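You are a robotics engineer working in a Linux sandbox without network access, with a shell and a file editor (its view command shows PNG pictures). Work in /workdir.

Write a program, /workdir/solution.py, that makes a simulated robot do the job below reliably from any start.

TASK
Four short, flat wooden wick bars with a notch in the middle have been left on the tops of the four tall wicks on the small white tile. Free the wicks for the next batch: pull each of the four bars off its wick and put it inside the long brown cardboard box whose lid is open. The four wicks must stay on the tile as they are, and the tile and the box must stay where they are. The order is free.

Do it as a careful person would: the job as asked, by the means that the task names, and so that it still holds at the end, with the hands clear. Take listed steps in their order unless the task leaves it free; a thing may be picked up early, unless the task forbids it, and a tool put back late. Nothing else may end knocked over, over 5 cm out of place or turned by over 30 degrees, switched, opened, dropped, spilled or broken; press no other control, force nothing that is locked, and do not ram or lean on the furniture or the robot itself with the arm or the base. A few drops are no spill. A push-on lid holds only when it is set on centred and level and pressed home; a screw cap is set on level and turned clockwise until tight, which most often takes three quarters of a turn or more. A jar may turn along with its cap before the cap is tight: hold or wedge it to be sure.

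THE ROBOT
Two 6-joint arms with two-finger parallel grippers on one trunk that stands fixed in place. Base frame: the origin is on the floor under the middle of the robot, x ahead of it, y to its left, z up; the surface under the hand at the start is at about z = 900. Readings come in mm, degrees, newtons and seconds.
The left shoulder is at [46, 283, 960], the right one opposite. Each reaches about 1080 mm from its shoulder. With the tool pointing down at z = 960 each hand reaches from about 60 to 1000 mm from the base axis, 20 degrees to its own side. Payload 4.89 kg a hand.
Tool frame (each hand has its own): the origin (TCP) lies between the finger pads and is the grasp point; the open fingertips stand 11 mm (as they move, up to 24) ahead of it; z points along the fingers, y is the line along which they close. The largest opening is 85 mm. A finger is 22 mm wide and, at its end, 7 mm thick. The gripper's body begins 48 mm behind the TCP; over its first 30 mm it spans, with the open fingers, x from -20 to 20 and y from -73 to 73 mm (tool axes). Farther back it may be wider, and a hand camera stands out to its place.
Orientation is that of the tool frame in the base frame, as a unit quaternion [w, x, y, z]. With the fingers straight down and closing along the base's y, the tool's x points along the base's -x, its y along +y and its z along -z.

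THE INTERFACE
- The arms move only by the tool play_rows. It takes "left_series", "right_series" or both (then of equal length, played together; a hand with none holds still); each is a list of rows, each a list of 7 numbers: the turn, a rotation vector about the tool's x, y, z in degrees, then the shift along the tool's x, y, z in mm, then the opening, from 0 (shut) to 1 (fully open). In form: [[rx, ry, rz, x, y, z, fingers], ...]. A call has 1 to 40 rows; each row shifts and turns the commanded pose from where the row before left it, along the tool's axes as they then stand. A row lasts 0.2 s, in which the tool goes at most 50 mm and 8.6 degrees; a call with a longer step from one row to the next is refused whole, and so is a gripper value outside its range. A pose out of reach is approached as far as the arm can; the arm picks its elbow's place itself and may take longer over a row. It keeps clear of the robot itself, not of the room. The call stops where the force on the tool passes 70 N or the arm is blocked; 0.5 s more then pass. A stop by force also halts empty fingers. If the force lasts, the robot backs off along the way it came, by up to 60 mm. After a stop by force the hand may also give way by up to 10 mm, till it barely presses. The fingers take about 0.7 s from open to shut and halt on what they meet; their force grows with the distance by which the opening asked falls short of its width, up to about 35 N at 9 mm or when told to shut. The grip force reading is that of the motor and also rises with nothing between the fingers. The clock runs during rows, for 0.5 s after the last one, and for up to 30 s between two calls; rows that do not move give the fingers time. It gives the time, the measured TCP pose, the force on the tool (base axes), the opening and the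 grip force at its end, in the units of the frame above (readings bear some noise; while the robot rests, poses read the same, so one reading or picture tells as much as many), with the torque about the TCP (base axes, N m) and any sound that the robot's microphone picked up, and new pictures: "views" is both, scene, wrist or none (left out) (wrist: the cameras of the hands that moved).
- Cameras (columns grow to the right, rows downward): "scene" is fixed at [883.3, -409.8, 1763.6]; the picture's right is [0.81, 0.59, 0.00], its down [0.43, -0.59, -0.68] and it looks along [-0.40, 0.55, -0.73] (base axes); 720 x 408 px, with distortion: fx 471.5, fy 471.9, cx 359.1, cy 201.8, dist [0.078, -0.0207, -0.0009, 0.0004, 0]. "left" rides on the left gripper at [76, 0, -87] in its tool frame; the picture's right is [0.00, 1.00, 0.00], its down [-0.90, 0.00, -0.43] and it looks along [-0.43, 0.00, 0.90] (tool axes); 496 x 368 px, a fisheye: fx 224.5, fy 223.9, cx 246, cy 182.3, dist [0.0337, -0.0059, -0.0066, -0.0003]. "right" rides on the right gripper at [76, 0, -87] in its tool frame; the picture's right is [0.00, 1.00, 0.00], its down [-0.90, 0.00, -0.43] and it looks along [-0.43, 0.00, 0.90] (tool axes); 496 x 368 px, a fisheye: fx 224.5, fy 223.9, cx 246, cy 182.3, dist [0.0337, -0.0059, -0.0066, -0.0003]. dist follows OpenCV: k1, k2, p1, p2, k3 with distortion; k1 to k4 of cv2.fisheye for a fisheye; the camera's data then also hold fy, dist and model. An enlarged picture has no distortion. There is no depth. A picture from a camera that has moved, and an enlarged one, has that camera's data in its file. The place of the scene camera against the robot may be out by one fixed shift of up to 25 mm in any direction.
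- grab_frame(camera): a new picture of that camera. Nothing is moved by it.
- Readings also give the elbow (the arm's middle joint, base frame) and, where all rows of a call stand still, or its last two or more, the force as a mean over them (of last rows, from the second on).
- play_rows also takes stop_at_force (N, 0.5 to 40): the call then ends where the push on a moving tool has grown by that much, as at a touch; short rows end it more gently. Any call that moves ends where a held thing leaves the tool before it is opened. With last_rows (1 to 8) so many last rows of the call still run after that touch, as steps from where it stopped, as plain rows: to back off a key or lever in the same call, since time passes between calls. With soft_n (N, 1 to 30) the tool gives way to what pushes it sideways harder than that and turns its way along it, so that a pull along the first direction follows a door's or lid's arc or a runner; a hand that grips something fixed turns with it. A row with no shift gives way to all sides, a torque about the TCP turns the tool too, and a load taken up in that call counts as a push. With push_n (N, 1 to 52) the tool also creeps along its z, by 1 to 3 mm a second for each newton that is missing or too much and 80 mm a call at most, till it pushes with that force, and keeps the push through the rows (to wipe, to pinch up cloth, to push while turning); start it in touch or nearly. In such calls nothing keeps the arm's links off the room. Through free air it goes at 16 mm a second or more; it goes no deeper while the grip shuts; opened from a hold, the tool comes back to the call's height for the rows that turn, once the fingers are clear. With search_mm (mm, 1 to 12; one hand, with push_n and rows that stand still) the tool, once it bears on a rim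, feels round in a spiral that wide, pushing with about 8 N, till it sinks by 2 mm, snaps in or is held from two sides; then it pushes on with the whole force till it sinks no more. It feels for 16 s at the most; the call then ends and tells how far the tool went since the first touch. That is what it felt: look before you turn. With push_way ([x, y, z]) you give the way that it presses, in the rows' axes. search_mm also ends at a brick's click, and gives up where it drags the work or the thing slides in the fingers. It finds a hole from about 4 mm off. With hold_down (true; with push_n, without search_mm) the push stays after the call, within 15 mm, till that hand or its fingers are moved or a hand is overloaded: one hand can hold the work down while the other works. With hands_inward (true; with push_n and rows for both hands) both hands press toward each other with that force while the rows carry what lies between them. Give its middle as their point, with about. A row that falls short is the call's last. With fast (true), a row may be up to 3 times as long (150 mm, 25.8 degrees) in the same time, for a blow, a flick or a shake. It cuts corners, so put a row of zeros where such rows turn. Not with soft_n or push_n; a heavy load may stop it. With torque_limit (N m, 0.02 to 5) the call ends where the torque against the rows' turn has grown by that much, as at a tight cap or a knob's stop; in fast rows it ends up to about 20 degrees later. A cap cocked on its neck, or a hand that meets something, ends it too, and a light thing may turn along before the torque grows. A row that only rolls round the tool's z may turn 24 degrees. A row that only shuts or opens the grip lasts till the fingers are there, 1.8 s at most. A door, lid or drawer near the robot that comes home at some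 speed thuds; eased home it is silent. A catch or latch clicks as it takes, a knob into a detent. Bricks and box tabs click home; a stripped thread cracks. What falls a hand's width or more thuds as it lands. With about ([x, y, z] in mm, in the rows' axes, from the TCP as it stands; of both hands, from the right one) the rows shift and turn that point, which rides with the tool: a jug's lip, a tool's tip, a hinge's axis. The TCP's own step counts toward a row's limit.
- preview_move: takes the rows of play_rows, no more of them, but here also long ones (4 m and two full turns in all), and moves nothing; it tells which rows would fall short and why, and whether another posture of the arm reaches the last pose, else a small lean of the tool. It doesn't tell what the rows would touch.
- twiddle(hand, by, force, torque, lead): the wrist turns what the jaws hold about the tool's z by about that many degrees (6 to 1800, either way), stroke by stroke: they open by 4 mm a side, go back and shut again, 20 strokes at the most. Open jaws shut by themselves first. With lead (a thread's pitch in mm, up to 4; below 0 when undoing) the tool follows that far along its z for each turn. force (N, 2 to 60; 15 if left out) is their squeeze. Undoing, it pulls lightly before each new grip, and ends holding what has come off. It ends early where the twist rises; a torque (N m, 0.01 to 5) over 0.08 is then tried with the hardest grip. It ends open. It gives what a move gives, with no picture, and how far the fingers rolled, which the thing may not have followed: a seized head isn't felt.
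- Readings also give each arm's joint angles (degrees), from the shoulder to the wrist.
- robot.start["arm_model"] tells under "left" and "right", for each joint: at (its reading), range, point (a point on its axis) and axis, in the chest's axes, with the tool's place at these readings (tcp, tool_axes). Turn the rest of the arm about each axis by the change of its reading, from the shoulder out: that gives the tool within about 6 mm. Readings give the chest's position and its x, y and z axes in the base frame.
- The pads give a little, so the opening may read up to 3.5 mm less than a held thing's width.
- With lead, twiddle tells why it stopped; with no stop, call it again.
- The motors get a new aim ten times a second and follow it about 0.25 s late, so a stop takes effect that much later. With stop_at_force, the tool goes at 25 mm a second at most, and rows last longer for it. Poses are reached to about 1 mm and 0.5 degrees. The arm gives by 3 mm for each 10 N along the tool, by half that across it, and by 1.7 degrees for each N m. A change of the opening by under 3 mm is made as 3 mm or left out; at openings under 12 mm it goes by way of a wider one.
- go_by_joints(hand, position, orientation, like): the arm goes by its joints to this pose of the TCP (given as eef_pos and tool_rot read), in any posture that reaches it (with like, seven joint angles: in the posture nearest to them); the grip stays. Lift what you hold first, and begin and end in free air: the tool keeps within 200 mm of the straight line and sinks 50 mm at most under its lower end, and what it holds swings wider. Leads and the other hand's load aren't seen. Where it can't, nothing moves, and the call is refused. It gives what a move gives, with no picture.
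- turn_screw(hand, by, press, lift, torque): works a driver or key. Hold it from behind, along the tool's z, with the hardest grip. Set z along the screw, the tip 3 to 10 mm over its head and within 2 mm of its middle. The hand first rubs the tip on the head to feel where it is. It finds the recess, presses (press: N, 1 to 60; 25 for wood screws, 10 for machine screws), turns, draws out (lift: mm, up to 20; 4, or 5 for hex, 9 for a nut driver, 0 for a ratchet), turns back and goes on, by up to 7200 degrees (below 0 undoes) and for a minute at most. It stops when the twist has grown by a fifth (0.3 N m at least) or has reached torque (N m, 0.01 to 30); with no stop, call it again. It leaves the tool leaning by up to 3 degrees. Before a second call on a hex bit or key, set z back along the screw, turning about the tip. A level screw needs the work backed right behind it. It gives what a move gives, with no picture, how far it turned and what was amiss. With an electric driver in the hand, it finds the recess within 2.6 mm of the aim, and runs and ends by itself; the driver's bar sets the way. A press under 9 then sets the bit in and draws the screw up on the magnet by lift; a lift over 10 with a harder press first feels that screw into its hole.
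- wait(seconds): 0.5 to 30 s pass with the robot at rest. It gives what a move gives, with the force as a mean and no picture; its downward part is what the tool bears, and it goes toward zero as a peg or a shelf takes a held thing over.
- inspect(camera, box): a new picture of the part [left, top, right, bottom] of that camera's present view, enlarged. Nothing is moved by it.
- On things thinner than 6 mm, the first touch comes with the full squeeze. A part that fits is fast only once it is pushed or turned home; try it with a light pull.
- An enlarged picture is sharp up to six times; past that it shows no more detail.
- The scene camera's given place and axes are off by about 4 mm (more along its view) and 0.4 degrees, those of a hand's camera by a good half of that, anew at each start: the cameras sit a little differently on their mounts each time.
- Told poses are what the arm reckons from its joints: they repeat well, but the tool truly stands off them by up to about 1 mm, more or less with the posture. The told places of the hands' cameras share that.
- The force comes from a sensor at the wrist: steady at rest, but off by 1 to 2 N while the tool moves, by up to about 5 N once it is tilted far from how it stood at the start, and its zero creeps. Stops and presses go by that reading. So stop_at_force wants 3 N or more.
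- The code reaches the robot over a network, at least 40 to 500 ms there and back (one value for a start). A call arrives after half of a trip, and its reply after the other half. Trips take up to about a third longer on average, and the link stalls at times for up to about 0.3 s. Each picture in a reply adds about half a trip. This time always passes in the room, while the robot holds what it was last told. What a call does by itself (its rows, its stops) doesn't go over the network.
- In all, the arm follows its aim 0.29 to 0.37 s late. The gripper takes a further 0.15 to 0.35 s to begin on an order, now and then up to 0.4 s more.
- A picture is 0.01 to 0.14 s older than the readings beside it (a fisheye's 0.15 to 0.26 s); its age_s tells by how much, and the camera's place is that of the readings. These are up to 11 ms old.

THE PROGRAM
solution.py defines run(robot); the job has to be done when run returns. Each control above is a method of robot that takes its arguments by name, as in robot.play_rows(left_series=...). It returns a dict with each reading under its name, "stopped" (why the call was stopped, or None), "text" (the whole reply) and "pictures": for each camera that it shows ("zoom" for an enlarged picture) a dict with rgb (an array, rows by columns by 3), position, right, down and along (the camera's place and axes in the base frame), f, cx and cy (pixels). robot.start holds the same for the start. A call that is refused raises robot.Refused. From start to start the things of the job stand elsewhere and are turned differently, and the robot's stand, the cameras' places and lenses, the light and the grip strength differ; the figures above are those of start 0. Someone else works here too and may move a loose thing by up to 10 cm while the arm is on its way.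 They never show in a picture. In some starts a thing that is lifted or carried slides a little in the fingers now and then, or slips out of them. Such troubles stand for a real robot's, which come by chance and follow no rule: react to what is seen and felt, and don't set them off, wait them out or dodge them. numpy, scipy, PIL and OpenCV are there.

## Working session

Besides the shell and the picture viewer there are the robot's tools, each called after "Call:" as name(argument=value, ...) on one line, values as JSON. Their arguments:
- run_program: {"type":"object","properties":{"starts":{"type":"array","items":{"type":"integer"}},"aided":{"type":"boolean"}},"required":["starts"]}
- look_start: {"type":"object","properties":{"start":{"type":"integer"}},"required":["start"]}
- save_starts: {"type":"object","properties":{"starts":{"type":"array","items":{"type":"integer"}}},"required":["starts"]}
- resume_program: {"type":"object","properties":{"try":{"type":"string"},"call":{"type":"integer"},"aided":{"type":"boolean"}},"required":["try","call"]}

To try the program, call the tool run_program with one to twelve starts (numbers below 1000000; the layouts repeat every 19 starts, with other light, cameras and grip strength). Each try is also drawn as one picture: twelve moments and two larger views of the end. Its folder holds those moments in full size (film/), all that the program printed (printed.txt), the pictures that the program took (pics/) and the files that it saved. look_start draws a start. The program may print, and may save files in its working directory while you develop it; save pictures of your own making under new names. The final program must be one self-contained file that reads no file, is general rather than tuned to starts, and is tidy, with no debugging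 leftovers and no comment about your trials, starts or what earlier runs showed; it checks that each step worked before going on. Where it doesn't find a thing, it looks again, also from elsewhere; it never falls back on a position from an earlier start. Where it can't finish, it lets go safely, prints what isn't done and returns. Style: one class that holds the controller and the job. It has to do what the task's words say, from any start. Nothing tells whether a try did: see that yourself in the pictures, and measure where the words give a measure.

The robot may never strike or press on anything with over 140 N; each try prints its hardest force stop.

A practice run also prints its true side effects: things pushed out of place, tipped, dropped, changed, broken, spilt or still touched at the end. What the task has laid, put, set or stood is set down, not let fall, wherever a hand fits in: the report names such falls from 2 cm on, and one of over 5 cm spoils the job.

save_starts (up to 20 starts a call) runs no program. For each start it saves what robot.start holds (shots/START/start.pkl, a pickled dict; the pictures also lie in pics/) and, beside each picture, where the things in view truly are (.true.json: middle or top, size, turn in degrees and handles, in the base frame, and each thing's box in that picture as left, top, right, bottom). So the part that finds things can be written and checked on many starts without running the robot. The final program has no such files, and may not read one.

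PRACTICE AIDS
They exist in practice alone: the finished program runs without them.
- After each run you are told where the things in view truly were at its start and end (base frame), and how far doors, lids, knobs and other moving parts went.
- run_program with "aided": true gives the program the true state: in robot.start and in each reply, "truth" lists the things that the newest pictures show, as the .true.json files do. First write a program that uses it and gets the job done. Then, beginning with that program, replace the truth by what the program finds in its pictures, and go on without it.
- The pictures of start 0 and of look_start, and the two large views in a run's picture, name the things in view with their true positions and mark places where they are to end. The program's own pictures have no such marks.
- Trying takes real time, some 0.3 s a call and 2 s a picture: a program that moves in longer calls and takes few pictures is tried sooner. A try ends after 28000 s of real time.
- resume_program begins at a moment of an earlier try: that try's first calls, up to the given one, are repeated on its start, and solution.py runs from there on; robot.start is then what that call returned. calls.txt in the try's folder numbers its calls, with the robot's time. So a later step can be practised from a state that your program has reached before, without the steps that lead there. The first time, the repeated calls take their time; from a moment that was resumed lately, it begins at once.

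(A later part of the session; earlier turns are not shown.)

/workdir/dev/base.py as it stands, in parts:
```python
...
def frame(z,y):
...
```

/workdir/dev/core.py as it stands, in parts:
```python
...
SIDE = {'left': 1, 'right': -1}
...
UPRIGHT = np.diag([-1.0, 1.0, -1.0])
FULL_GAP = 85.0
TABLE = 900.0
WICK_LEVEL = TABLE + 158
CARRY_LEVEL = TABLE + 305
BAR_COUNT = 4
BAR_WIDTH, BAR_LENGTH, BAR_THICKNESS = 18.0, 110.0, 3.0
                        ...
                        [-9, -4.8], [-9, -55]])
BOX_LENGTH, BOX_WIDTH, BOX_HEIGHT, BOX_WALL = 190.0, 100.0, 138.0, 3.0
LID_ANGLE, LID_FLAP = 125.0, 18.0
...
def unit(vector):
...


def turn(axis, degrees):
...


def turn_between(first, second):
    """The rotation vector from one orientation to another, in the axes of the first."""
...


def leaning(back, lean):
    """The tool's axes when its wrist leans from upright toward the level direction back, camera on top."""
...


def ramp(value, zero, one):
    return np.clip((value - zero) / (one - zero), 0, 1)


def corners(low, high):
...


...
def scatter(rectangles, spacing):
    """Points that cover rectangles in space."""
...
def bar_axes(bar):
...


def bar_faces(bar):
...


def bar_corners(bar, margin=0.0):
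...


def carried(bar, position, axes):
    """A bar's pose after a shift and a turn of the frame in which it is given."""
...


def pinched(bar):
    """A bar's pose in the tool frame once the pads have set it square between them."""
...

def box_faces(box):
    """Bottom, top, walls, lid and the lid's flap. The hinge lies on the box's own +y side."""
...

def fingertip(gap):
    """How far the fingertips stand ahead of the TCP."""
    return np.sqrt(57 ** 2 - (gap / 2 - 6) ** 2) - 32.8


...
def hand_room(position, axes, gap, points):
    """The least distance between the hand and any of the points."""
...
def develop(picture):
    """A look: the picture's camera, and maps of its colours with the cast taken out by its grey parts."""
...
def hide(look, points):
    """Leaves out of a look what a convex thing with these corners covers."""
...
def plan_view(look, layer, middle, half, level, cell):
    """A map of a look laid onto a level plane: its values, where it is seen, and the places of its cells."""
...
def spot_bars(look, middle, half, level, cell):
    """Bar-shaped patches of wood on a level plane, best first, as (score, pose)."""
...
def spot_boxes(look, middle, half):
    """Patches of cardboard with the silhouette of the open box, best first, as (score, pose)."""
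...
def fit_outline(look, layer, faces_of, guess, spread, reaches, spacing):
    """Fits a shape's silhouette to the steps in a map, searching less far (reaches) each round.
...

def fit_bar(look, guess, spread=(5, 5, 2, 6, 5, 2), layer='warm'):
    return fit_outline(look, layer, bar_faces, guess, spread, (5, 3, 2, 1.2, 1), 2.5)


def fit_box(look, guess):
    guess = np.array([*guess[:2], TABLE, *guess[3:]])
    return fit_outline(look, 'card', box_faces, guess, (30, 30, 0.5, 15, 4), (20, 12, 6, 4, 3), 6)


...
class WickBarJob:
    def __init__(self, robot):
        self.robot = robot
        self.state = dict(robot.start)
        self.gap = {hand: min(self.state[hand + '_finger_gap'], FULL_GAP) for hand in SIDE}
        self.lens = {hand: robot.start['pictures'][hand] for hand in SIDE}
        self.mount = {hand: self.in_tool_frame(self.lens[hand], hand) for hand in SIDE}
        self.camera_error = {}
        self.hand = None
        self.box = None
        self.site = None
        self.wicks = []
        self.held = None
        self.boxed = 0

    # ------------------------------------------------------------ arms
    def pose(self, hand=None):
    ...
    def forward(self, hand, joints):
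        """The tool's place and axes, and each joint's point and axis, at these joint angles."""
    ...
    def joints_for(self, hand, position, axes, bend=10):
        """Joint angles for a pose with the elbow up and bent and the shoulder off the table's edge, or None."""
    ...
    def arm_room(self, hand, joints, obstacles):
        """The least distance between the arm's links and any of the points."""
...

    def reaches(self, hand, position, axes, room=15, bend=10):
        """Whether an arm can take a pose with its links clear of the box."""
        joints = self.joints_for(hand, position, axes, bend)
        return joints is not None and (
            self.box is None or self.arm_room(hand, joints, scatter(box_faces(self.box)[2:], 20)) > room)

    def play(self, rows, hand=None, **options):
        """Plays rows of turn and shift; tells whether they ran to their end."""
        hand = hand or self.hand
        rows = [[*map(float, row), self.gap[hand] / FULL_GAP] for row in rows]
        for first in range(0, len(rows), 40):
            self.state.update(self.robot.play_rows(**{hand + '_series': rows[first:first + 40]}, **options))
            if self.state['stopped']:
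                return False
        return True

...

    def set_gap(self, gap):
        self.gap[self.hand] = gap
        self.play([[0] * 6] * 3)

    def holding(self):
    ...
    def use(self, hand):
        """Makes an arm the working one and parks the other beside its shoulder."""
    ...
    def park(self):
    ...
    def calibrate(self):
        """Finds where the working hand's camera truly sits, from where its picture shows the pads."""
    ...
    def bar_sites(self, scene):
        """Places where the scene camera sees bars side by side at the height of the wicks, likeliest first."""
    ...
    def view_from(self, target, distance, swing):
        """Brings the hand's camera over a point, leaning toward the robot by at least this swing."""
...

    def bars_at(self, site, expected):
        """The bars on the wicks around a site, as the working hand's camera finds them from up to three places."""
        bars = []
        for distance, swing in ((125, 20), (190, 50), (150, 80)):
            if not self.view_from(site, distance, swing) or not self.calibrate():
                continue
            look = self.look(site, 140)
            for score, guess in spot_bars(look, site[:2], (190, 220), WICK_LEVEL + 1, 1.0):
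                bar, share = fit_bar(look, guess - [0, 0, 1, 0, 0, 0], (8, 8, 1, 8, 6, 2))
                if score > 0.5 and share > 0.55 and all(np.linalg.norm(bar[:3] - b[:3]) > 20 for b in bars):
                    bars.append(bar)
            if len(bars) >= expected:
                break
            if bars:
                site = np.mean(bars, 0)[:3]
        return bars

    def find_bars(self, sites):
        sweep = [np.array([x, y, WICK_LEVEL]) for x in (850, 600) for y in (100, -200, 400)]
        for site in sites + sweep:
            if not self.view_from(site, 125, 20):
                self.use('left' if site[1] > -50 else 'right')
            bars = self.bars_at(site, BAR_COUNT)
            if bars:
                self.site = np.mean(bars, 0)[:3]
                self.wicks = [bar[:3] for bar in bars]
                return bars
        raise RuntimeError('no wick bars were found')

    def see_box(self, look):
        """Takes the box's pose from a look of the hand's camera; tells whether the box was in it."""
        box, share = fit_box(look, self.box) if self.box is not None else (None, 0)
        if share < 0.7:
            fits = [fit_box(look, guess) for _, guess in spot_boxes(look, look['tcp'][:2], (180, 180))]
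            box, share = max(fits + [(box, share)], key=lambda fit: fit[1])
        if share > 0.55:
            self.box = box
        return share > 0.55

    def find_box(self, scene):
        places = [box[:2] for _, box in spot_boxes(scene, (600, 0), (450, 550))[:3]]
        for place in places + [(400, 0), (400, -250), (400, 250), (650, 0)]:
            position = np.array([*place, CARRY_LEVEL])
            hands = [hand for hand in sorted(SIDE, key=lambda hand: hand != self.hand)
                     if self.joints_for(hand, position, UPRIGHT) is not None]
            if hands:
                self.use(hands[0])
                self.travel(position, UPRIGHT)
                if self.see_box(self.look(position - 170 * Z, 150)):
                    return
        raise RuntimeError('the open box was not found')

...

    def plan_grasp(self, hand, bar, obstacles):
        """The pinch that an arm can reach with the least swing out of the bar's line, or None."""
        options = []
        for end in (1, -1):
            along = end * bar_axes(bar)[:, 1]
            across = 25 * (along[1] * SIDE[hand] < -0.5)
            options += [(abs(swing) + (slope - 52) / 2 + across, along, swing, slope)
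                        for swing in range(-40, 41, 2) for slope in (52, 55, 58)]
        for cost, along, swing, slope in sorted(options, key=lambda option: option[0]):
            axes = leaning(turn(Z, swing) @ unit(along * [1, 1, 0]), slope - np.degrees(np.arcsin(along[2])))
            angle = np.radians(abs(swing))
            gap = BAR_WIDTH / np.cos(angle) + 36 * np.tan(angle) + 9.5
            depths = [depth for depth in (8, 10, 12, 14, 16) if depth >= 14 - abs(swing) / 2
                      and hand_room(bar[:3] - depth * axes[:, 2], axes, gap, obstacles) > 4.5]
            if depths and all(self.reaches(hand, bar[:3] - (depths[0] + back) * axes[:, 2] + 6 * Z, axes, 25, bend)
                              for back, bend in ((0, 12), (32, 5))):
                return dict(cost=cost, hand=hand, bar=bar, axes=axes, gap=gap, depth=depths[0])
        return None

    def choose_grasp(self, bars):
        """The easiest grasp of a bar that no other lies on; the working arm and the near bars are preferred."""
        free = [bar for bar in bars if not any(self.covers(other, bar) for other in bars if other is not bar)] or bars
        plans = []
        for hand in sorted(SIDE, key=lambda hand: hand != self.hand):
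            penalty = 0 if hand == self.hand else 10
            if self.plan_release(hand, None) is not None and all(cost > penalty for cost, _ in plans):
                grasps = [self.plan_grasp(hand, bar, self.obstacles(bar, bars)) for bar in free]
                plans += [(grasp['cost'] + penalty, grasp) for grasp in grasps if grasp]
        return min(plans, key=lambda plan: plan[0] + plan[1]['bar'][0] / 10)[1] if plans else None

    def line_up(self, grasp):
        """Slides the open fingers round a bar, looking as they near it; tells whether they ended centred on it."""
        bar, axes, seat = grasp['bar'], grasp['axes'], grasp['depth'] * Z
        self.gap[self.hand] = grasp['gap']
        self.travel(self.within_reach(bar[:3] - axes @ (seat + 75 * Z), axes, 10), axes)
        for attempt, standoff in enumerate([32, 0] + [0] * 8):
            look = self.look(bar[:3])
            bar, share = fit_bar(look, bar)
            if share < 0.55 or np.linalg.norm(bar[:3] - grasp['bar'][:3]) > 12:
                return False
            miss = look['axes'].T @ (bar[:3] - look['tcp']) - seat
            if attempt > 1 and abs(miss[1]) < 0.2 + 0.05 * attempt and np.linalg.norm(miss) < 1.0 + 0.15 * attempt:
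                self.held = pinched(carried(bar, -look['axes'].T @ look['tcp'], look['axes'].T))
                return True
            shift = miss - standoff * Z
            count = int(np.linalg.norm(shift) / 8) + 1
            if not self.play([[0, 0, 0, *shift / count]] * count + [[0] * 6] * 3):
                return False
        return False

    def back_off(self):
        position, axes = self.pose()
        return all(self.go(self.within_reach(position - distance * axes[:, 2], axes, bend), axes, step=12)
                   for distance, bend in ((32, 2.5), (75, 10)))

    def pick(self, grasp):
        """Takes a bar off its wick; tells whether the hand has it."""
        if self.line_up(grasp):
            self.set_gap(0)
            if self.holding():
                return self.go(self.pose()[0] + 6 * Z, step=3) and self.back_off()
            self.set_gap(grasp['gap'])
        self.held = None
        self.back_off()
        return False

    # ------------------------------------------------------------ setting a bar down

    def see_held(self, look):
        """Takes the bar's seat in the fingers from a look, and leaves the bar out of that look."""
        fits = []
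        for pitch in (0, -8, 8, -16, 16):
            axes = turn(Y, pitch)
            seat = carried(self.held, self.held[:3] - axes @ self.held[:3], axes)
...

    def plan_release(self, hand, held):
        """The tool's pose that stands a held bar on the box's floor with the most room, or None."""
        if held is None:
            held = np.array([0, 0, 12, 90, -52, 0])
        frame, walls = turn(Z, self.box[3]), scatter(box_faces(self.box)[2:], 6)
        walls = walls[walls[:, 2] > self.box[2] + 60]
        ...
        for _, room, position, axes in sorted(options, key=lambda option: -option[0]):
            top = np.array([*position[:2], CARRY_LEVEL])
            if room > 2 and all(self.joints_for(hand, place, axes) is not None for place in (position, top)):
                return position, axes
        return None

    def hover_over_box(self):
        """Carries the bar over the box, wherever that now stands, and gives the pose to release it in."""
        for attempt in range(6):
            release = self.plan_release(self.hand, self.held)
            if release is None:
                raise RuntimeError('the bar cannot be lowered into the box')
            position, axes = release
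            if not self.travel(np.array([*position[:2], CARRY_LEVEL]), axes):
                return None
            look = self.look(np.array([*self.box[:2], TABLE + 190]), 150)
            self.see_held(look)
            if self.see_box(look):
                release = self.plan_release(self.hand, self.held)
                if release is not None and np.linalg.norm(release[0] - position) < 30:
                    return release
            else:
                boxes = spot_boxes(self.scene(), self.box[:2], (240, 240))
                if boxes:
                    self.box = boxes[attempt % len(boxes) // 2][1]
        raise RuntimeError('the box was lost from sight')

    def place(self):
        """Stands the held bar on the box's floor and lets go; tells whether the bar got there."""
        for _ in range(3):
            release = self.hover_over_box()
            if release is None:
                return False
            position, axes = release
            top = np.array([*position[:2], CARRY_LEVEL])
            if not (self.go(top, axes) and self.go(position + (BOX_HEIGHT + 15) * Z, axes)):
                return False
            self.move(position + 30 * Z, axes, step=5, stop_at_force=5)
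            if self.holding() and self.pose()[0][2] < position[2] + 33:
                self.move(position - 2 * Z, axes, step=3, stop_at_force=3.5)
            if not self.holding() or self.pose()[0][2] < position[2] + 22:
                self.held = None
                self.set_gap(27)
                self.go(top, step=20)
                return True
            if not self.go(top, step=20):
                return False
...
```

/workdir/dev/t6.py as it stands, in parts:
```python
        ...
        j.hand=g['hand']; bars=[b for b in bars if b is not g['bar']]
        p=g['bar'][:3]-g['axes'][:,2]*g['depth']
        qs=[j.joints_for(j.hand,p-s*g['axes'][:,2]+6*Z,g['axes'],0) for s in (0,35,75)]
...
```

View /tmp/m.png

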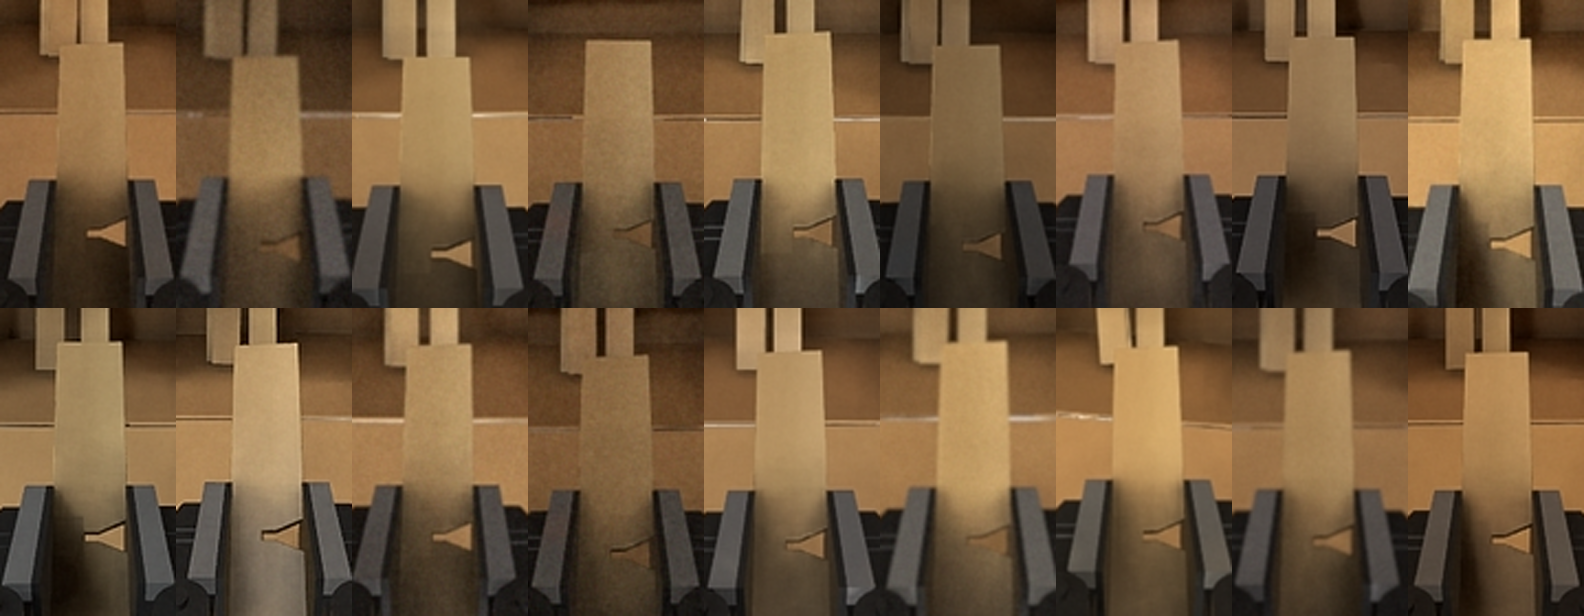

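```bash
cd /workdir && cp dev/core.py dev/core_v2.py && python3 - <<'EOF'
s=open('dev/core.py').read()
def rep(a,b):
    global s
    assert s.count(a)==1,(s.count(a),a)
    s=s.replace(a,b)
def between(a,b,new):
    global s
    i=s.index(a); j=s.index(b,i) if b else len(s)
    s=s[:i]+new+s[j:]

between('def fit_bar(look','def fit_box(look','''def fit_bar(look, guess, spread=(5, 5, 2, 6, 5, 2)):
    """Fits a bar near a guess; if that fits badly, also from guesses shifted along it and turned end for end."""
    fits = []
    for shift in (0, 10, -10, 20, -20):
        for flip in (0, 1):
            start = guess + [*shift * bar_axes(guess)[:, 1], *flip * np.array([180, -2 * guess[4], -2 * guess[5]])]
            fits.append(fit_outline(look, 'warm', bar_faces, start, spread, BAR_REACHES, 2.5))
            if fits[0][1] > 0.85:
                return fits[0]
    return max(fits, key=lambda fit: fit[1])


def fit_held(look, guess):
    """Fits a bar's pose in the tool frame. It can have slid or swung between the pads, but not left their plane."""
    def faces_of(held):
        return bar_faces(carried(held, look['tcp'], look['axes']))

    slides = [(0, 0, 0), (0, 8, 0), (0, 16, 0), (-8, 8, 0), (8, 8, 0), (0, -8, 0), (0, 0, 12), (0, 0, -12)]
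    fits = [fit_outline(look, 'warm', faces_of, guess + [x, 0, z, 0, swing, 0], (3, 0.5, 4, 1, 4, 1), BAR_REACHES, 2)
            for x, z, swing in slides]
    best = max(fits, key=lambda fit: fit[1])
    return best if best[1] > fits[0][1] + 0.05 else fits[0]


''')
rep('''BOX_LENGTH, BOX_WIDTH, BOX_HEIGHT''','''BAR_REACHES = (5, 3, 2, 1.2, 1)
BOX_LENGTH, BOX_WIDTH, BOX_HEIGHT''') if s.count('BOX_LENGTH, BOX_WIDTH, BOX_HEIGHT')==1 else None
rep('''def fingertip(gap):''','''def in_box(box, point):
    return np.all(np.abs((point - box[:3]) @ turn(Z, box[3])) < [BOX_LENGTH / 2, BOX_WIDTH / 2, BOX_HEIGHT])


def fingertip(gap):''')
rep('''        self.held = None
        self.boxed = 0
''','''        self.barred = []
        self.held = None
        self.boxed = 0
''')
between('    def reaches(self','    def play(self','''    def reaches(self, hand, position, axes, room, bend):
        """Whether an arm can take a pose with its links clear of the box and the wicks."""
        joints = self.joints_for(hand, position, axes, bend)
        obstacles = np.vstack([scatter(box_faces(self.box)[2:], 20), *self.wicks])
        return joints is not None and self.arm_room(hand, joints, obstacles) > room

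    def within_reach(self, place, axes, bend):
        """The nearest place toward the shoulder, at the same height, that the arm reaches with its elbow so bent."""
        inward = unit((self.forward(self.hand, np.zeros(7))[2][0] - place) * [1, 1, 0])
        for distance in (*range(0, 40, 4), *range(40, 300, 20)):
            if self.joints_for(self.hand, place + distance * inward, axes, bend) is not None:
                return place + distance * inward
        return place

''')
between('    def play(self','    def set_gap(self','''    def play(self, rows, **options):
        """Plays rows of turn and shift on the working arm; tells whether they ran to their end."""
        rows = [[*map(float, row), self.gap[self.hand] / FULL_GAP] for row in rows]
        for first in range(0, len(rows), 40):
            self.state.update(self.robot.play_rows(**{self.hand + '_series': rows[first:first + 40]}, **options))
            if self.state['stopped']:
                return False
        return True

    def move(self, position, axes=None, step=42, **options):
        """Moves the TCP along a straight line. A wide turn goes the way that the joints allow."""
        here, facing = self.pose()
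        axes = facing if axes is None else axes
        swing = turn_between(facing, axes)
        joints, goal = np.array(self.state[self.hand + '_joint angles']), self.joints_for(self.hand, position, axes, 2)
        wide = goal is not None and (np.linalg.norm(swing) > 30 or abs(goal[6] - joints[6]) > 90)
        count = int(max(np.linalg.norm(position - here) / step, np.linalg.norm(swing) / 8)) + 1
        while True:
            path = [self.forward(self.hand, joints + (goal - joints) * share)[1] if wide
                    else facing @ Rotation.from_rotvec(swing * share, degrees=True).as_matrix()
                    for share in np.arange(1, count) / count]
            path = [facing, *path, axes]
            rows = [[*turn_between(a, b), *(a.T @ (position - here) / count)] for a, b in zip(path, path[1:])]
            if max(np.linalg.norm(row[:3]) for row in rows) < 8.2:
                return self.play(rows + [[0] * 6] * 2, **options)
            count += 1

    def go(self, position, axes=None, step=42):
        """A move through free air; tells whether the hand arrived, and with its bar if it had one."""
        for _ in range(3):
            finished = self.move(position, axes, step)
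            if self.held is not None and not self.holding():
                return False
            if finished and np.linalg.norm(self.pose()[0] - position) < 6:
                return True
            if 'blocked' in str(self.state['stopped']) or 'force' in str(self.state['stopped']):
                raise RuntimeError(f'the {self.hand} arm did not get through: {self.state["stopped"]}')
        return False

    def rise(self, place=None, axes=None):
        """Goes to the carrying height, where the hand clears all that stands on the table, over a pose or in place."""
        if place is None:
            place, axes = self.pose()
        return place[2] > CARRY_LEVEL - 15 or self.go(self.within_reach(overhead(place), axes, 25), axes)

    def travel(self, position, axes):
        """Goes to a pose, by way of the carrying height unless that pose is near and all is above the wicks."""
        here = self.pose()[0]
        near = np.linalg.norm((position - here)[:2]) < 150 and here[2] > WICK_LEVEL
        return (near or self.rise() and self.rise(position, axes)) and self.go(position, axes)

''')
rep('''def ramp(value''','''def overhead(place):
    return np.array([place[0], place[1], CARRY_LEVEL])


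def ramp(value''')

between('    def bars_at(self','    def see_box(self','''    def bars_at(self, site, expected):
        """The bars on the wicks around a site, as the working hand's camera finds them from up to three places."""
        bars = []
        for distance, swing in ((125, 20), (190, 50), (150, 80)):
            if not self.view_from(site, distance, swing) or not self.calibrate():
                continue
            look = self.look(site, 140)
            for score, guess in spot_bars(look, site[:2], (190, 220), WICK_LEVEL + 1, 1.0):
                bar, share = fit_bar(look, guess - [0, 0, 1, 0, 0, 0], (8, 8, 1, 8, 6, 2))
                if score > 0.4 and share > 0.7 and all(np.linalg.norm(bar[:3] - b[:3]) > 20 for b in bars):
                    bars.append(bar)
            if len(bars) >= expected:
                break
            if bars:
                site = np.mean(bars, 0)[:3]
        if any(all(np.linalg.norm(bar[:3] - top) > 15 for top in self.wicks) for bar in bars):
            self.wicks = [bar[:3] for bar in bars]
        return bars

    def find_bars(self, sites):
        sweep = [np.array([x, y, WICK_LEVEL]) for x in (850, 600) for y in (100, -200, 400)]
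        for site in sites + sweep:
            if not self.view_from(site, 125, 20):
                self.use('left' if site[1] > -50 else 'right')
            bars = self.bars_at(site, BAR_COUNT)
            if bars:
                return bars
        raise RuntimeError('no wick bars were found')

    def bars_on_wicks(self):
        return self.bars_at(np.mean(self.wicks, 0), BAR_COUNT - self.boxed)

    def fallen_bars(self):
        """Bars that lie outside the box, sought from above along the way and where the scene camera suggests."""
        self.park()
        hints = spot_bars(self.scene(), (650, 0), (450, 600), TABLE + 10, 2.0)
        places = [bar[:2] for score, bar in hints if score > 0.45 and not in_box(self.box, bar[:3])][:3]
        bars = []
        for place in places + list(np.linspace(np.mean(self.wicks, 0)[:2], self.box[:2], 4)):
            if len(bars) >= BAR_COUNT - self.boxed:
                break
            self.travel(self.within_reach(overhead(place), UPRIGHT, 25), UPRIGHT)
            look = self.look(np.array([*place, TABLE]), 110)
            for _, guess in spot_bars(look, place, (200, 200), TABLE + 10, 1.5):
                bar, share = fit_fallen(look, guess)
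                if (share > 0.75 and TABLE - 10 < bar[2] < WICK_LEVEL - 15 and not in_box(self.box, bar[:3])
                        and all(np.linalg.norm(bar[:3] - other[:3]) > 15 for other in bars)):
                    bars.append(bar)
        return bars

''')
rep('''def fit_held(look''','''def fit_fallen(look, guess):
    """Fits a bar that lies at an unknown height along the line of sight through a guess."""
    eye = look['position']
    starts = [np.array([*eye + (guess[:3] - eye) * (TABLE + height - eye[2]) / (guess[2] - eye[2]), *guess[3:]])
              for height in (2, 20, 40)]
    return max((fit_bar(look, start, (8, 8, 10, 8, 10, 2)) for start in starts), key=lambda fit: fit[1])


def fit_held(look''')
rep('''        self.site = None
''','')
rep('''            position = np.array([*place, CARRY_LEVEL])
''','''            position = overhead(place)
''')

between('    def plan_grasp(self','    def choose_grasp(self','''    def plan_grasp(self, hand, bar, obstacles):
        """The pinch that an arm can reach with the least swing out of the bar's line, or None.

        Its seat is the place of the bar's middle in the tool frame. A bar on a wick is taken by its middle, a fallen
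        one beside its notch with the pads' lowest corners.
        """
        fallen, options = bar[2] < WICK_LEVEL - 15, []
        swings, slopes = (range(-10, 11, 5), (47, 52)) if fallen else (range(-40, 41, 2), (52, 55, 58))
        for end in (1, -1):
            along = end * bar_axes(bar)[:, 1]
            across = 25 * (along[1] * SIDE[hand] < -0.5)
            if not any(np.linalg.norm(bar[:3] - place) < 20 and along @ way > 0.7 for place, way in self.barred):
                options += [(abs(swing) + (slope - slopes[0]) / 2 + across, along, swing, slope)
                            for swing in swings for slope in slopes]
        for cost, along, swing, slope in sorted(options, key=lambda option: option[0]):
            axes = leaning(turn(Z, swing) @ unit(along * [1, 1, 0]), min(slope - np.degrees(np.arcsin(along[2])), 60))
            angle = np.radians(abs(swing))
            gap = BAR_WIDTH / np.cos(angle) + 36 * np.tan(angle) + 9.5
            if fallen:
                seats = [[-11, 0, fingertip(gap)] - axes.T @ (offset * along + 4 * Z) for offset in (14, 28, 42)]
            else:
                seats = [depth * Z for depth in (8, 10, 12, 14, 16) if depth >= 14 - abs(swing) / 2]
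            way = [-back * axes[:, 2] for back in (0, 32, 75)] + [up * Z - 75 * axes[:, 2] for up in (50, 100, 150)]
            for seat in seats:
                position = bar[:3] - axes @ seat
                if all(hand_room(position + shift, axes, gap, obstacles) > 4.5 for shift in way):
                    if all(self.reaches(hand, position + shift + 6 * Z, axes, 25, bend)
                           for shift, bend in zip(way, (12, 5))):
                        return dict(cost=cost, hand=hand, bar=bar, along=along, axes=axes, gap=gap, seat=seat,
                                    fallen=fallen)
                    break
        return None

''')
between('    def line_up(self','    # ------------------------------------------------------------ setting a bar down','''    def line_up(self, grasp):
        """Slides the open fingers round a bar, looking as they near it; gives its pose if they ended centred on it."""
        bar, axes, seat = grasp['bar'], grasp['axes'], grasp['seat']
        care = dict(stop_at_force=4) if grasp['fallen'] else {}
        hover = self.within_reach(bar[:3] - axes @ (seat + 75 * Z), axes, 10)
        self.gap[self.hand] = grasp['gap']
        if grasp['fallen']:
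            free = self.rise() and self.rise(hover, axes) and self.move(hover, axes, 5, **care)
        else:
            free = self.travel(hover, axes)
        for attempt, standoff in enumerate([32] + [0] * 9):
            if not free:
                break
            look = self.look(bar[:3])
            bar, share = fit_bar(look, bar, (5, 5, 5 if grasp['fallen'] else 2, 6, 5, 2))
            if share < 0.65 or np.linalg.norm(bar[:3] - grasp['bar'][:3]) > (20 if grasp['fallen'] else 12):
                return None
            miss = look['axes'].T @ (bar[:3] - look['tcp']) - seat
            if attempt > 1 and abs(miss[1]) < 0.2 + 0.05 * attempt and np.linalg.norm(miss) < 1.0 + 0.15 * attempt:
                return bar
            shift = miss - standoff * Z
            count = int(np.linalg.norm(shift) / 8) + 1
            free = self.play([[0, 0, 0, *shift / count]] * count + [[0] * 6] * 3, **care)
        if grasp['fallen']:
            self.barred.append((bar[:3], grasp['along']))
        return None

    def back_off(self):
        position, axes = self.pose()
        return all(self.go(self.within_reach(position - distance * axes[:, 2], axes, bend), axes, step=12)
                   for distance, bend in ((32, 2.5), (75, 10)))

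    def pick(self, grasp):
        """Pinches a bar and lifts it; tells whether the hand has it."""
        bar = self.line_up(grasp)
        if bar is not None:
            if grasp['fallen']:
                self.move(self.pose()[0] - 9 * Z, step=1, stop_at_force=3)
            self.set_gap(0)
            if self.holding():
                position, axes = self.pose()
                self.held = pinched(carried(bar, -axes.T @ position, axes.T))
                return self.go(position + 6 * Z, step=3) and self.back_off()
            self.set_gap(grasp['gap'])
        if np.linalg.norm(self.pose()[0] - grasp['bar'][:3]) < 70:
            self.back_off()
        return False

''')
between('    def see_held(self','    def plan_release(self','''    def see_held(self, axes):
        """Stops beside the box, with the table behind the bar, and looks how the bar sits in the fingers."""
        sides = [overhead(self.box[:3] + turn(Z, self.box[3]) @ X * offset) for offset in (135, -135)]
        sides = [side for side in sides if self.joints_for(self.hand, side, axes) is not None]
        if sides and self.travel(min(sides, key=lambda side: np.linalg.norm(side - self.pose()[0])), axes):
            held, share = fit_held(self.look(self.pose()[0] + axes @ [20, 0, 35], 80), self.held)
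            if share > 0.6:
                self.held = pinched(held)

''')
rep('''        if held is None:
            held = np.array([0, 0, 12, 90, -52, 0])
''','')
rep('''self.plan_release(hand, None)''','''self.plan_release(hand, USUAL_HOLD)''')
rep('''BOX_LENGTH, BOX_WIDTH, BOX_HEIGHT, BOX_WALL =''','''USUAL_HOLD = np.array([0, 0, 14, 90, -52, 180.0])
BOX_LENGTH, BOX_WIDTH, BOX_HEIGHT, BOX_WALL =''')
rep('''            top = np.array([*position[:2], CARRY_LEVEL])
            if room > 2 and all(self.joints_for(hand, place, axes) is not None for place in (position, top)):
''','''            if room > 2 and all(self.joints_for(hand, place, axes) is not None
                                for place in (position, overhead(position))):
''')
between('    def hover_over_box(self',None,'''    def hover_over_box(self):
        """Carries the bar over the box, wherever that now stands; gives the pose to release it in, or None."""
        for attempt in range(6):
            release = self.plan_release(self.hand, self.held)
            if release is not None and attempt == 0:
                self.see_held(release[1])
                release = self.plan_release(self.hand, self.held)
            if release is None or not self.holding() or not self.travel(overhead(release[0]), release[1]):
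                return None
            position = release[0]
            if self.look_at_box():
                release = self.plan_release(self.hand, self.held)
                if release is not None and np.linalg.norm(release[0] - position) < 30:
                    return release
            else:
                boxes = spot_boxes(self.scene(), self.box[:2], (240, 240))
                if boxes:
                    self.box = boxes[attempt // 2 % len(boxes)][1]
        return None

    def look_at_box(self):
        look = self.look(np.array([*self.box[:2], TABLE + 190]), 150)
        if self.held is not None:
            hide(look, bar_corners(carried(self.held, look['tcp'], look['axes']), 4))
        return self.see_box(look)

    def let_go(self):
        """Opens the fingers, lifts the hand and feels that it is empty."""
        held, self.held = self.held, None
        self.set_gap(27)
        self.go(overhead(self.pose()[0]), step=20)
        self.set_gap(0)
        if self.holding():
            self.held = held
        return self.held is None

    def place(self):
        """Stands the held bar on the box's floor and lets go; tells whether the bar is in the box."""
        for allowance in (30, 35, 40):
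            release = self.hover_over_box()
            if release is None:
                break
            position, axes = release
            if not (self.go(overhead(position), axes) and self.go(position + (BOX_HEIGHT + 15) * Z, axes)):
                break
            if self.move(position + 35 * Z, axes, step=5, stop_at_force=5):
                self.move(position - 8 * Z, axes, step=3, stop_at_force=3.5)
            spot = self.pose()[0]
            if self.holding() and spot[2] > position[2] + allowance:
                self.go(overhead(position), step=20)
            elif self.let_go():
                return self.look_at_box() and in_box(self.box, spot)
        return False

    def lay_down(self):
        """Sets the held bar down on the barest patch of the table between the box and the wicks."""
        middle = (self.box[:2] + np.mean(self.wicks, 0)[:2]) / 2
        self.travel(self.within_reach(overhead(middle), UPRIGHT, 25), UPRIGHT)
        look = self.look()
        light, free, places = plan_view(look, 'light', middle, (200, 260), TABLE, 3.0)
        colour = plan_view(look, 'warm', middle, (200, 260), TABLE, 3.0)[0]
        clutter = 4 * np.abs(cv2.Laplacian(light, cv2.CV_32F)) + np.abs(colour) + 100 * (1 - free)
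        clutter = cv2.blur(clutter, (50, 50))[30:-30:6, 30:-30:6]
        for spot in places[30:-30:6, 30:-30:6].reshape(-1, 3)[np.argsort(clutter, None)]:
            if self.holding() and self.reaches(self.hand, spot + 50 * Z, UPRIGHT, 25, 12):
                self.travel(overhead(spot), UPRIGHT)
                self.move(spot + 40 * Z, step=5, stop_at_force=4)
                self.let_go()
                break

    def empty_hand(self):
        """Leaves the working hand at the carrying height with nothing in it."""
        if self.held is not None and self.holding():
            self.lay_down()
        self.held = None
        self.rise()

    # ------------------------------------------------------------ the job

    def clear(self, bars, look_again):
        """Boxes the bars one by one and looks for them anew after a mishap; gives those that are left."""
        for _ in range(3 * BAR_COUNT):
            grasp = self.choose_grasp(bars) if bars else None
            if grasp is None:
                break
            self.use(grasp['hand'])
            if self.hand not in self.camera_error:
                self.bars_on_wicks()
            if self.pick(grasp) and self.place():
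                self.boxed += 1
                bars = [bar for bar in bars if bar is not grasp['bar']]
            else:
                self.empty_hand()
                bars = look_again()
        return bars

    def work(self):
        scene = develop(self.robot.start['pictures']['scene'])
        sites = self.bar_sites(scene)
        self.use('left' if not sites or sites[0][1] > -50 else 'right')
        self.find_box(scene)
        self.clear(self.find_bars(sites), self.bars_on_wicks)
        left = self.clear(self.bars_on_wicks(), self.bars_on_wicks)
        if left:
            print(f'Not done: {len(left)} bar(s) could not be taken off the wicks.')
        if self.boxed + len(left) < BAR_COUNT:
            fallen = self.clear(self.fallen_bars(), self.fallen_bars)
            if fallen:
                print(f'Not done: {len(fallen)} fallen bar(s) could not be picked up.')
            if self.boxed + len(left) + len(fallen) < BAR_COUNT:
                print('Not checked: a bar was neither set in the box nor seen outside it; it may have fallen in.')

    def run(self):
        for step in (self.work, self.empty_hand, self.park):
            try:
                step()
            except (RuntimeError, self.robot.Refused) as trouble:
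                print('Not done:', trouble)
        print(f'{self.boxed} of {BAR_COUNT} bars were set in the box.')


def run(robot):
    WickBarJob(robot).run()
''')
open('dev/core.py','w').write(s)
EOF
grep -n "BAR_REACHES\|USUAL" dev/core.py | head; cat > dev/tail.py <<'EOF'


np.set_printoptions(precision=1, suppress=True, linewidth=200)
def say(*a):
    with open('verbose.txt', 'a') as f: print(*a, file=f)
_fit_held = fit_held
def fit_held(look, guess):
    r = _fit_held(look, guess); say('  held', round(r[1], 2), r[0], 'was', guess); return r
class Dev(WickBarJob):
    def play(s, rows, **o):
        ok = super().play(rows, **o)
        if not ok and not (o and 'changed by as much' in s.state['stopped']): print('  STOP', s.state['clock'], s.pose()[0], s.state[s.hand + '_finger_gap'], s.state['stopped'][:150])
        elif not ok: say('  touch', s.state['clock'], s.pose()[0], s.state[s.hand + '_force'])
        snd = [v for k, v in s.state.items() if 'sound' in k and v]
        if snd: print('  SOUND', s.state['clock'], snd); [s.state.pop(k) for k in list(s.state) if 'sound' in k]
        return ok
    def find_box(s, scene):
        super().find_box(scene); say('box', s.box, s.state['clock'])
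    def bars_at(s, site, expected):
        b = super().bars_at(site, expected); say('bars', len(b), s.hand, s.camera_error.get(s.hand), s.state['clock'], [np.round(x[[0, 1, 2, 4]]).astype(int).tolist() for x in b]); return b
    def fallen_bars(s):
        b = super().fallen_bars(); print('fallen', s.state['clock'], b); return b
    def line_up(s, g):
        ok = super().line_up(g)
        say(' grasp', s.hand, g['bar'][:2].round(), 'cost', g['cost'], g['seat'], ok, 'q4', s.state[s.hand + '_joint angles'][3], 't', s.state['clock'])
        return ok
    def pick(s, g):
        ok = super().pick(g); (say if ok else print)('pick', g['bar'][:2].round(), g['cost'], ok, s.state[s.hand + '_finger_gap']); return ok
    def place(s):
        ok = super().place(); (say if ok else print)('place', ok, s.state['clock']); return ok
    def see_box(s, look):
        ok = super().see_box(look); say('  seebox', ok, s.box); return ok
    def let_go(s):
        say('  release at', s.pose()[0], s.state['clock'])
        return super().let_go()
def run(robot):
    Dev(robot).run()
EOF
sed -i "s/g\['axes'\]\[:,2\]\*g\['depth'\]/g['axes']@g['seat']/g" dev/t6.py; time python3 dev/t6.py | awk '$1==0||$1==3||$1==6||$1==11||$1==17'; cat dev/core.py dev/tail.py > solution.py; python3 -m pyflakes dev/core.py; awk 'length>120' dev/core.py
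```

```text
25:BAR_REACHES = (5, 3, 2, 1.2, 1)
26:USUAL_HOLD = np.array([0, 0, 14, 90, -52, 180.0])
352:            fits.append(fit_outline(look, 'warm', bar_faces, start, spread, BAR_REACHES, 2.5))
372:    fits = [fit_outline(look, 'warm', faces_of, guess + [x, 0, z, 0, swing, 0], (3, 0.5, 4, 1, 4, 1), BAR_REACHES, 2)
734:            if self.plan_release(hand, USUAL_HOLD) is not None and all(cost > penalty for cost, _ in plans):
0 l[810  11] c0.0 z[-0.  -0.7] q4 56,55,53 | l[815 117] c0.0 z[-0.  -0.7] q4 60,57,54 | l[871  24] c0.0 z[-0.  -0.7] q4 35,33,29 | l[865 119] c0.0 z[-0.  -0.7] q4 45,42,37
3 l[910 -39] c5.0 z[ 0.  -0.8] q4 17,18,18 | l[915  67] c0.0 z[-0.  -0.7] q4 18,12,X | l[971 -26] c25.0 z[ 0.3 -0.7] q4 13,23,30 | l[965  69] c13.0 z[ 0.1 -0.8] q4 15,17,18
6 l[910  11] c1.5 z[-0.  -0.8] q4 16,14,4 | l[915 117] c0.0 z[-0.  -0.7] q4 22,16,X | l[971  24] c19.0 z[ 0.2 -0.7] q4 13,20,24 | l[965 119] c11.0 z[ 0.1 -0.8] q4 14,13,8
11 l[910 161] c0.0 z[-0.  -0.7] q4 26,20,4 | l[915 267] c0.0 z[-0.  -0.7] q4 20,5,X | l[971 174] c13.0 z[ 0.1 -0.8] q4 16,13,5 | l[965 269] c11.5 z[ 0.1 -0.8] q4 17,10,X
17 l[910  61] c0.0 z[-0.  -0.7] q4 20,15,X | l[915 167] c0.0 z[-0.  -0.7] q4 24,17,X | l[971  74] c15.0 z[ 0.2 -0.8] q4 13,15,16 | l[965 169] c9.5 z[ 0.1 -0.8] q4 12,6,X
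                                  / np.maximum(cv2.matchTemplate(free[window], part, cv2.TM_CCORR), 0.6 * part.sum() + 1)
    """A matrix that turns the stacked corners of the faces into points along their edges, and one for the edges' ways."""
        slopes = np.column_stack([np.sum((project(look, marks @ np.vstack(faces_of(values + step))) - pixels) * normals, 1)
        for point, way, angle in zip(np.array(model['point']), np.array(model['axis']), np.subtract(joints, model['at'])):
        return dict({key: axes.T @ camera[key] for key in CAMERA_AXES}, position=axes.T @ (camera['position'] - position))
real	0m40.418s
user	0m37.092s
sys	0m3.463s
python3.13: No module named pyflakes
```

Call:
run_program(starts=[23,24,22])

```text
start 23: the program ran to its end; ended at 300 s after 120 calls; force stops 0; side effects: none; picture: runs/015_start23/film.png
truly, at the start (base frame, mm): wooden wick bar middle [810.0, 61.0, 1058.0], turned -90.0 degrees; two-jar gift box middle [370.0, -100.0, 969.0], turned 79.0 degrees; wooden wick bar middle [871.0, 74.0, 1058.0], turned -90.0 degrees; wooden wick bar middle [815.0, 167.0, 1058.0], turned -90.0 degrees; wooden wick bar middle [865.0, 169.0, 1058.0], turned -90.0 degrees; two-jar gift box lid middle [291.0, -85.0, 1083.0], turned to 125.0 degrees (shut 0.0, open 125.0); snuffer bell middle [485.0, 140.0, 914.0], turned to 0.2 degrees (shut 0.0, open 85.0); candle snuffer middle [485.0, 260.0, 920.0], turned -90.0 degrees; small gift box lid middle [597.0, 375.0, 949.0], turned to -0.0 degrees (shut 0.0, open 125.0); plastic wax spatula middle [575.0, 80.0, 906.0], turned -90.0 degrees; lighter button middle [485.0, -8.0, 923.0], slid to -0.0 (shut 0.0, open 4.0); long candle lighter middle [485.0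, -41.0, 910.0], turned -90.0 degrees; small gift box middle [600.0, 375.0, 924.0], turned -90.0 degrees; candle tin middle [662.0, 130.0, 918.0], turned -90.0 degrees
truly, at the end (base frame, mm): wooden wick bar middle [372.0, -83.0, 935.0], turned -10.0 degrees; two-jar gift box middle [369.0, -99.0, 969.0], turned 80.0 degrees; wooden wick bar middle [371.0, -87.0, 939.0], turned -12.0 degrees; wooden wick bar middle [366.0, -111.0, 939.0], turned -10.0 degrees; large star knob middle [726.0, -418.0, 1188.0], turned to 0.0 degrees (shut 0.0, open 180.0); boss head middle [756.0, -413.0, 1183.0], slid to 40.0 (shut 40.0, open 60.0); probe arm middle [747.0, -524.0, 1181.0], slid to 25.0 (shut 25.0, open 0.0); small star knob middle [783.0, -413.0, 1184.0], turned to 0.0 degrees (shut 0.0, open 180.0); temperature probe middle [747.0, -536.0, 1123.0], turned -90.0 degrees; glass jar middle [508.0, -510.0, 964.0], turned -90.0 degrees; probe cord middle [767.0, -427.0, 1088.0]; small gift box lid middle [597.0, 375.0, 949.0], turned to -0.0 degrees (shut 0.0, open 125.0); gold jar lid middle [495.0, -380.0, 908.0], turned -90.0 degrees; glass beaker middle [742.0, -557.0, 1059.0], turned -93.0 degrees; two-jar gift box lid middle [289.0, -85.0, 1083.0], turned to 125.0 degrees (shut 0.0, open 125.0)
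truly, parts that move: two-jar gift box lid turns from 0 (shut) to 125 (open) degrees: 125 at the start, 125 to 125 on the way, 125 at the end; snuffer bell turns from 0 (shut) to 85 (open) degrees: 0.2 at the start, 0.2 to 0.2 on the way, 0.2 at the end; small gift box lid turns from 0 (shut) to 125 (open) degrees: -0 at the start, -0 to -0 on the way, -0 at the end; lighter button slides from 0 (shut) to 4 (open) mm: -0 at the start, -0 to -0 on the way, -0 at the end; large star knob turns from 0 (shut) to 180 (open) degrees: 0 at the start, 0 to 0 on the way, 0 at the end; boss head slides from 40 (shut) to 60 (open) mm: 40 at the start, 40 to 40 on the way, 40 at the end; probe arm slides from 25 (shut) to 0 (open) mm: 25 at the start, 25 to 25 on the way, 25 at the end; small star knob turns from 0 (shut) to 180 (open) degrees: 0 at the start, 0 to 0 on the way, 0 at the end
4 of 4 bars were set in the box.

start 24: the program ran to its end; ended at 227 s after 114 calls; force stops 0; side effects: none; picture: runs/015_start24/film.png
truly, at the start (base frame, mm): wooden wick bar middle [810.0, 111.0, 1058.0], turned -90.0 degrees; two-jar gift box middle [289.0, 73.0, 969.0], turned 176.0 degrees; wooden wick bar middle [871.0, 124.0, 1058.0], turned -90.0 degrees; wooden wick bar middle [815.0, 217.0, 1058.0], turned -90.0 degrees; wooden wick bar middle [865.0, 219.0, 1058.0], turned -90.0 degrees; two-jar gift box lid middle [284.0, -7.0, 1083.0], turned to 124.8 degrees (shut 0.0, open 125.0); candle snuffer middle [485.0, 310.0, 920.0], turned -90.0 degrees; small gift box lid middle [597.0, 425.0, 949.0], turned to -0.0 degrees (shut 0.0, open 125.0); snuffer bell middle [485.0, 190.0, 914.0], turned to 0.2 degrees (shut 0.0, open 85.0);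 small gift box middle [600.0, 425.0, 924.0], turned -90.0 degrees; lighter button middle [485.0, 42.0, 923.0], slid to -0.0 (shut 0.0, open 4.0); long candle lighter middle [485.0, 9.0, 910.0], turned -90.0 degrees; plastic wax spatula middle [575.0, 130.0, 906.0], turned -90.0 degrees; candle tin middle [662.0, 180.0, 918.0], turned -90.0 degrees; gold jar lid middle [506.0, -238.0, 908.0], turned -90.0 degrees
truly, at the end (base frame, mm): wooden wick bar middle [270.0, 74.0, 935.0], turned 86.0 degrees; two-jar gift box middle [289.0, 73.0, 969.0], turned 176.0 degrees; wooden wick bar middle [278.0, 74.0, 939.0], turned 87.0 degrees; wooden wick bar middle [302.0, 72.0, 935.0], turned 86.0 degrees; wooden wick bar middle [300.0, 72.0, 939.0], turned 86.0 degrees; large star knob middle [726.0, -368.0, 1188.0], turned to 0.0 degrees (shut 0.0, open 180.0); probe arm middle [747.0, -474.0, 1181.0], slid to 25.0 (shut 25.0, open 0.0); boss head middle [756.0, -363.0, 1183.0], slid to 40.0 (shut 40.0, open 60.0); temperature probe middle [747.0, -486.0, 1123.0], turned -90.0 degrees; small star knob middle [783.0, -363.0, 1184.0], turned to 0.0 degrees (shut 0.0, open 180.0); glass jar middle [508.0, -460.0, 964.0], turned -90.0 degrees; probe cord middle [767.0, -377.0, 1088.0]; small gift box lid middle [597.0, 425.0, 949.0], turned to -0.0 degrees (shut 0.0, open 125.0); glass beaker middle [742.0, -507.0, 1059.0], turned -93.0 degrees; candle snuffer middle [485.0, 310.0, 920.0], turned -90.0 degrees; sooty jar candle middle [553.0, -549.0, 961.0], turned -90.0 degrees
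truly, parts that move: two-jar gift box lid turns from 0 (shut) to 125 (open) degrees: 124.8 at the start, 124.8 to 125 on the way, 125 at the end; small gift box lid turns from 0 (shut) to 125 (open) degrees: -0 at the start, -0 to -0 on the way, -0 at the end; snuffer bell turns from 0 (shut) to 85 (open) degrees: 0.2 at the start, 0.2 to 0.2 on the way, 0.2 at the end; lighter button slides from 0 (shut) to 4 (open) mm: -0 at the start, -0 to -0 on the way, -0 at the end; large star knob turns from 0 (shut) to 180 (open) degrees: 0 at the start, 0 to 0 on the way, 0 at the end; probe arm slides from 25 (shut) to 0 (open) mm: 25 at the start, 25 to 25 on the way, 25 at the end; boss head slides from 40 (shut) to 60 (open) mm: 40 at the start, 40 to 40 on the way, 40 at the end; small star knob turns from 0 (shut) to 180 (open) degrees: 0 at the start, 0 to 0 on the way, 0 at the end
4 of 4 bars were set in the box.

start 22: the program ran to its end; ended at 244 s after 112 calls; force stops 0; side effects: none; picture: runs/015_start22/film.png
truly, at the start (base frame, mm): wooden wick bar middle [910.0, -39.0, 1058.0], turned -90.0 degrees; two-jar gift box middle [458.0, -225.0, 969.0], turned -69.0 degrees; wooden wick bar middle [971.0, -26.0, 1058.0], turned -90.0 degrees; wooden wick bar middle [915.0, 67.0, 1058.0], turned -90.0 degrees; wooden wick bar middle [965.0, 69.0, 1058.0], turned -90.0 degrees; two-jar gift box lid middle [533.0, -196.0, 1083.0], turned to 125.0 degrees (shut 0.0, open 125.0); candle snuffer middle [585.0, 160.0, 920.0], turned -90.0 degrees; snuffer bell middle [585.0, 40.0, 914.0], turned to 0.2 degrees (shut 0.0, open 85.0); small gift box lid middle [697.0, 275.0, 949.0], turned to -0.0 degrees (shut 0.0, open 125.0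); lighter button middle [585.0, -108.0, 923.0], slid to -0.0 (shut 0.0, open 4.0); long candle lighter middle [585.0, -141.0, 910.0], turned -90.0 degrees; small gift box middle [700.0, 275.0, 924.0], turned -90.0 degrees; plastic wax spatula middle [675.0, -20.0, 906.0], turned -90.0 degrees; gold jar lid middle [606.0, -388.0, 908.0], turned -90.0 degrees
truly, at the end (base frame, mm): wooden wick bar middle [465.0, -240.0, 935.0], turned -160.0 degrees; two-jar gift box middle [459.0, -225.0, 969.0], turned -69.0 degrees; wooden wick bar middle [463.0, -234.0, 939.0], turned -158.0 degrees; wooden wick bar middle [454.0, -213.0, 939.0], turned -159.0 degrees; two-jar gift box lid middle [534.0, -196.0, 1083.0], turned to 125.0 degrees (shut 0.0, open 125.0); large star knob middle [826.0, -518.0, 1188.0], turned to 0.0 degrees (shut 0.0, open 180.0)
truly, parts that move: two-jar gift box lid turns from 0 (shut) to 125 (open) degrees: 125 at the start, 125 to 125 on the way, 125 at the end; snuffer bell turns from 0 (shut) to 85 (open) degrees: 0.2 at the start, 0.2 to 0.2 on the way, 0.2 at the end; small gift box lid turns from 0 (shut) to 125 (open) degrees: -0 at the start, -0 to -0 on the way, -0 at the end; lighter button slides from 0 (shut) to 4 (open) mm: -0 at the start, -0 to -0 on the way, -0 at the end; large star knob turns from 0 (shut) to 180 (open) degrees: 0 at the start, 0 to 0 on the way, 0 at the end; tall gift box lid turns from 0 (shut) to 125 (open) degrees: -0 at the start, -0 to -0 on the way, -0 at the end
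4 of 4 bars were set in the box.
```

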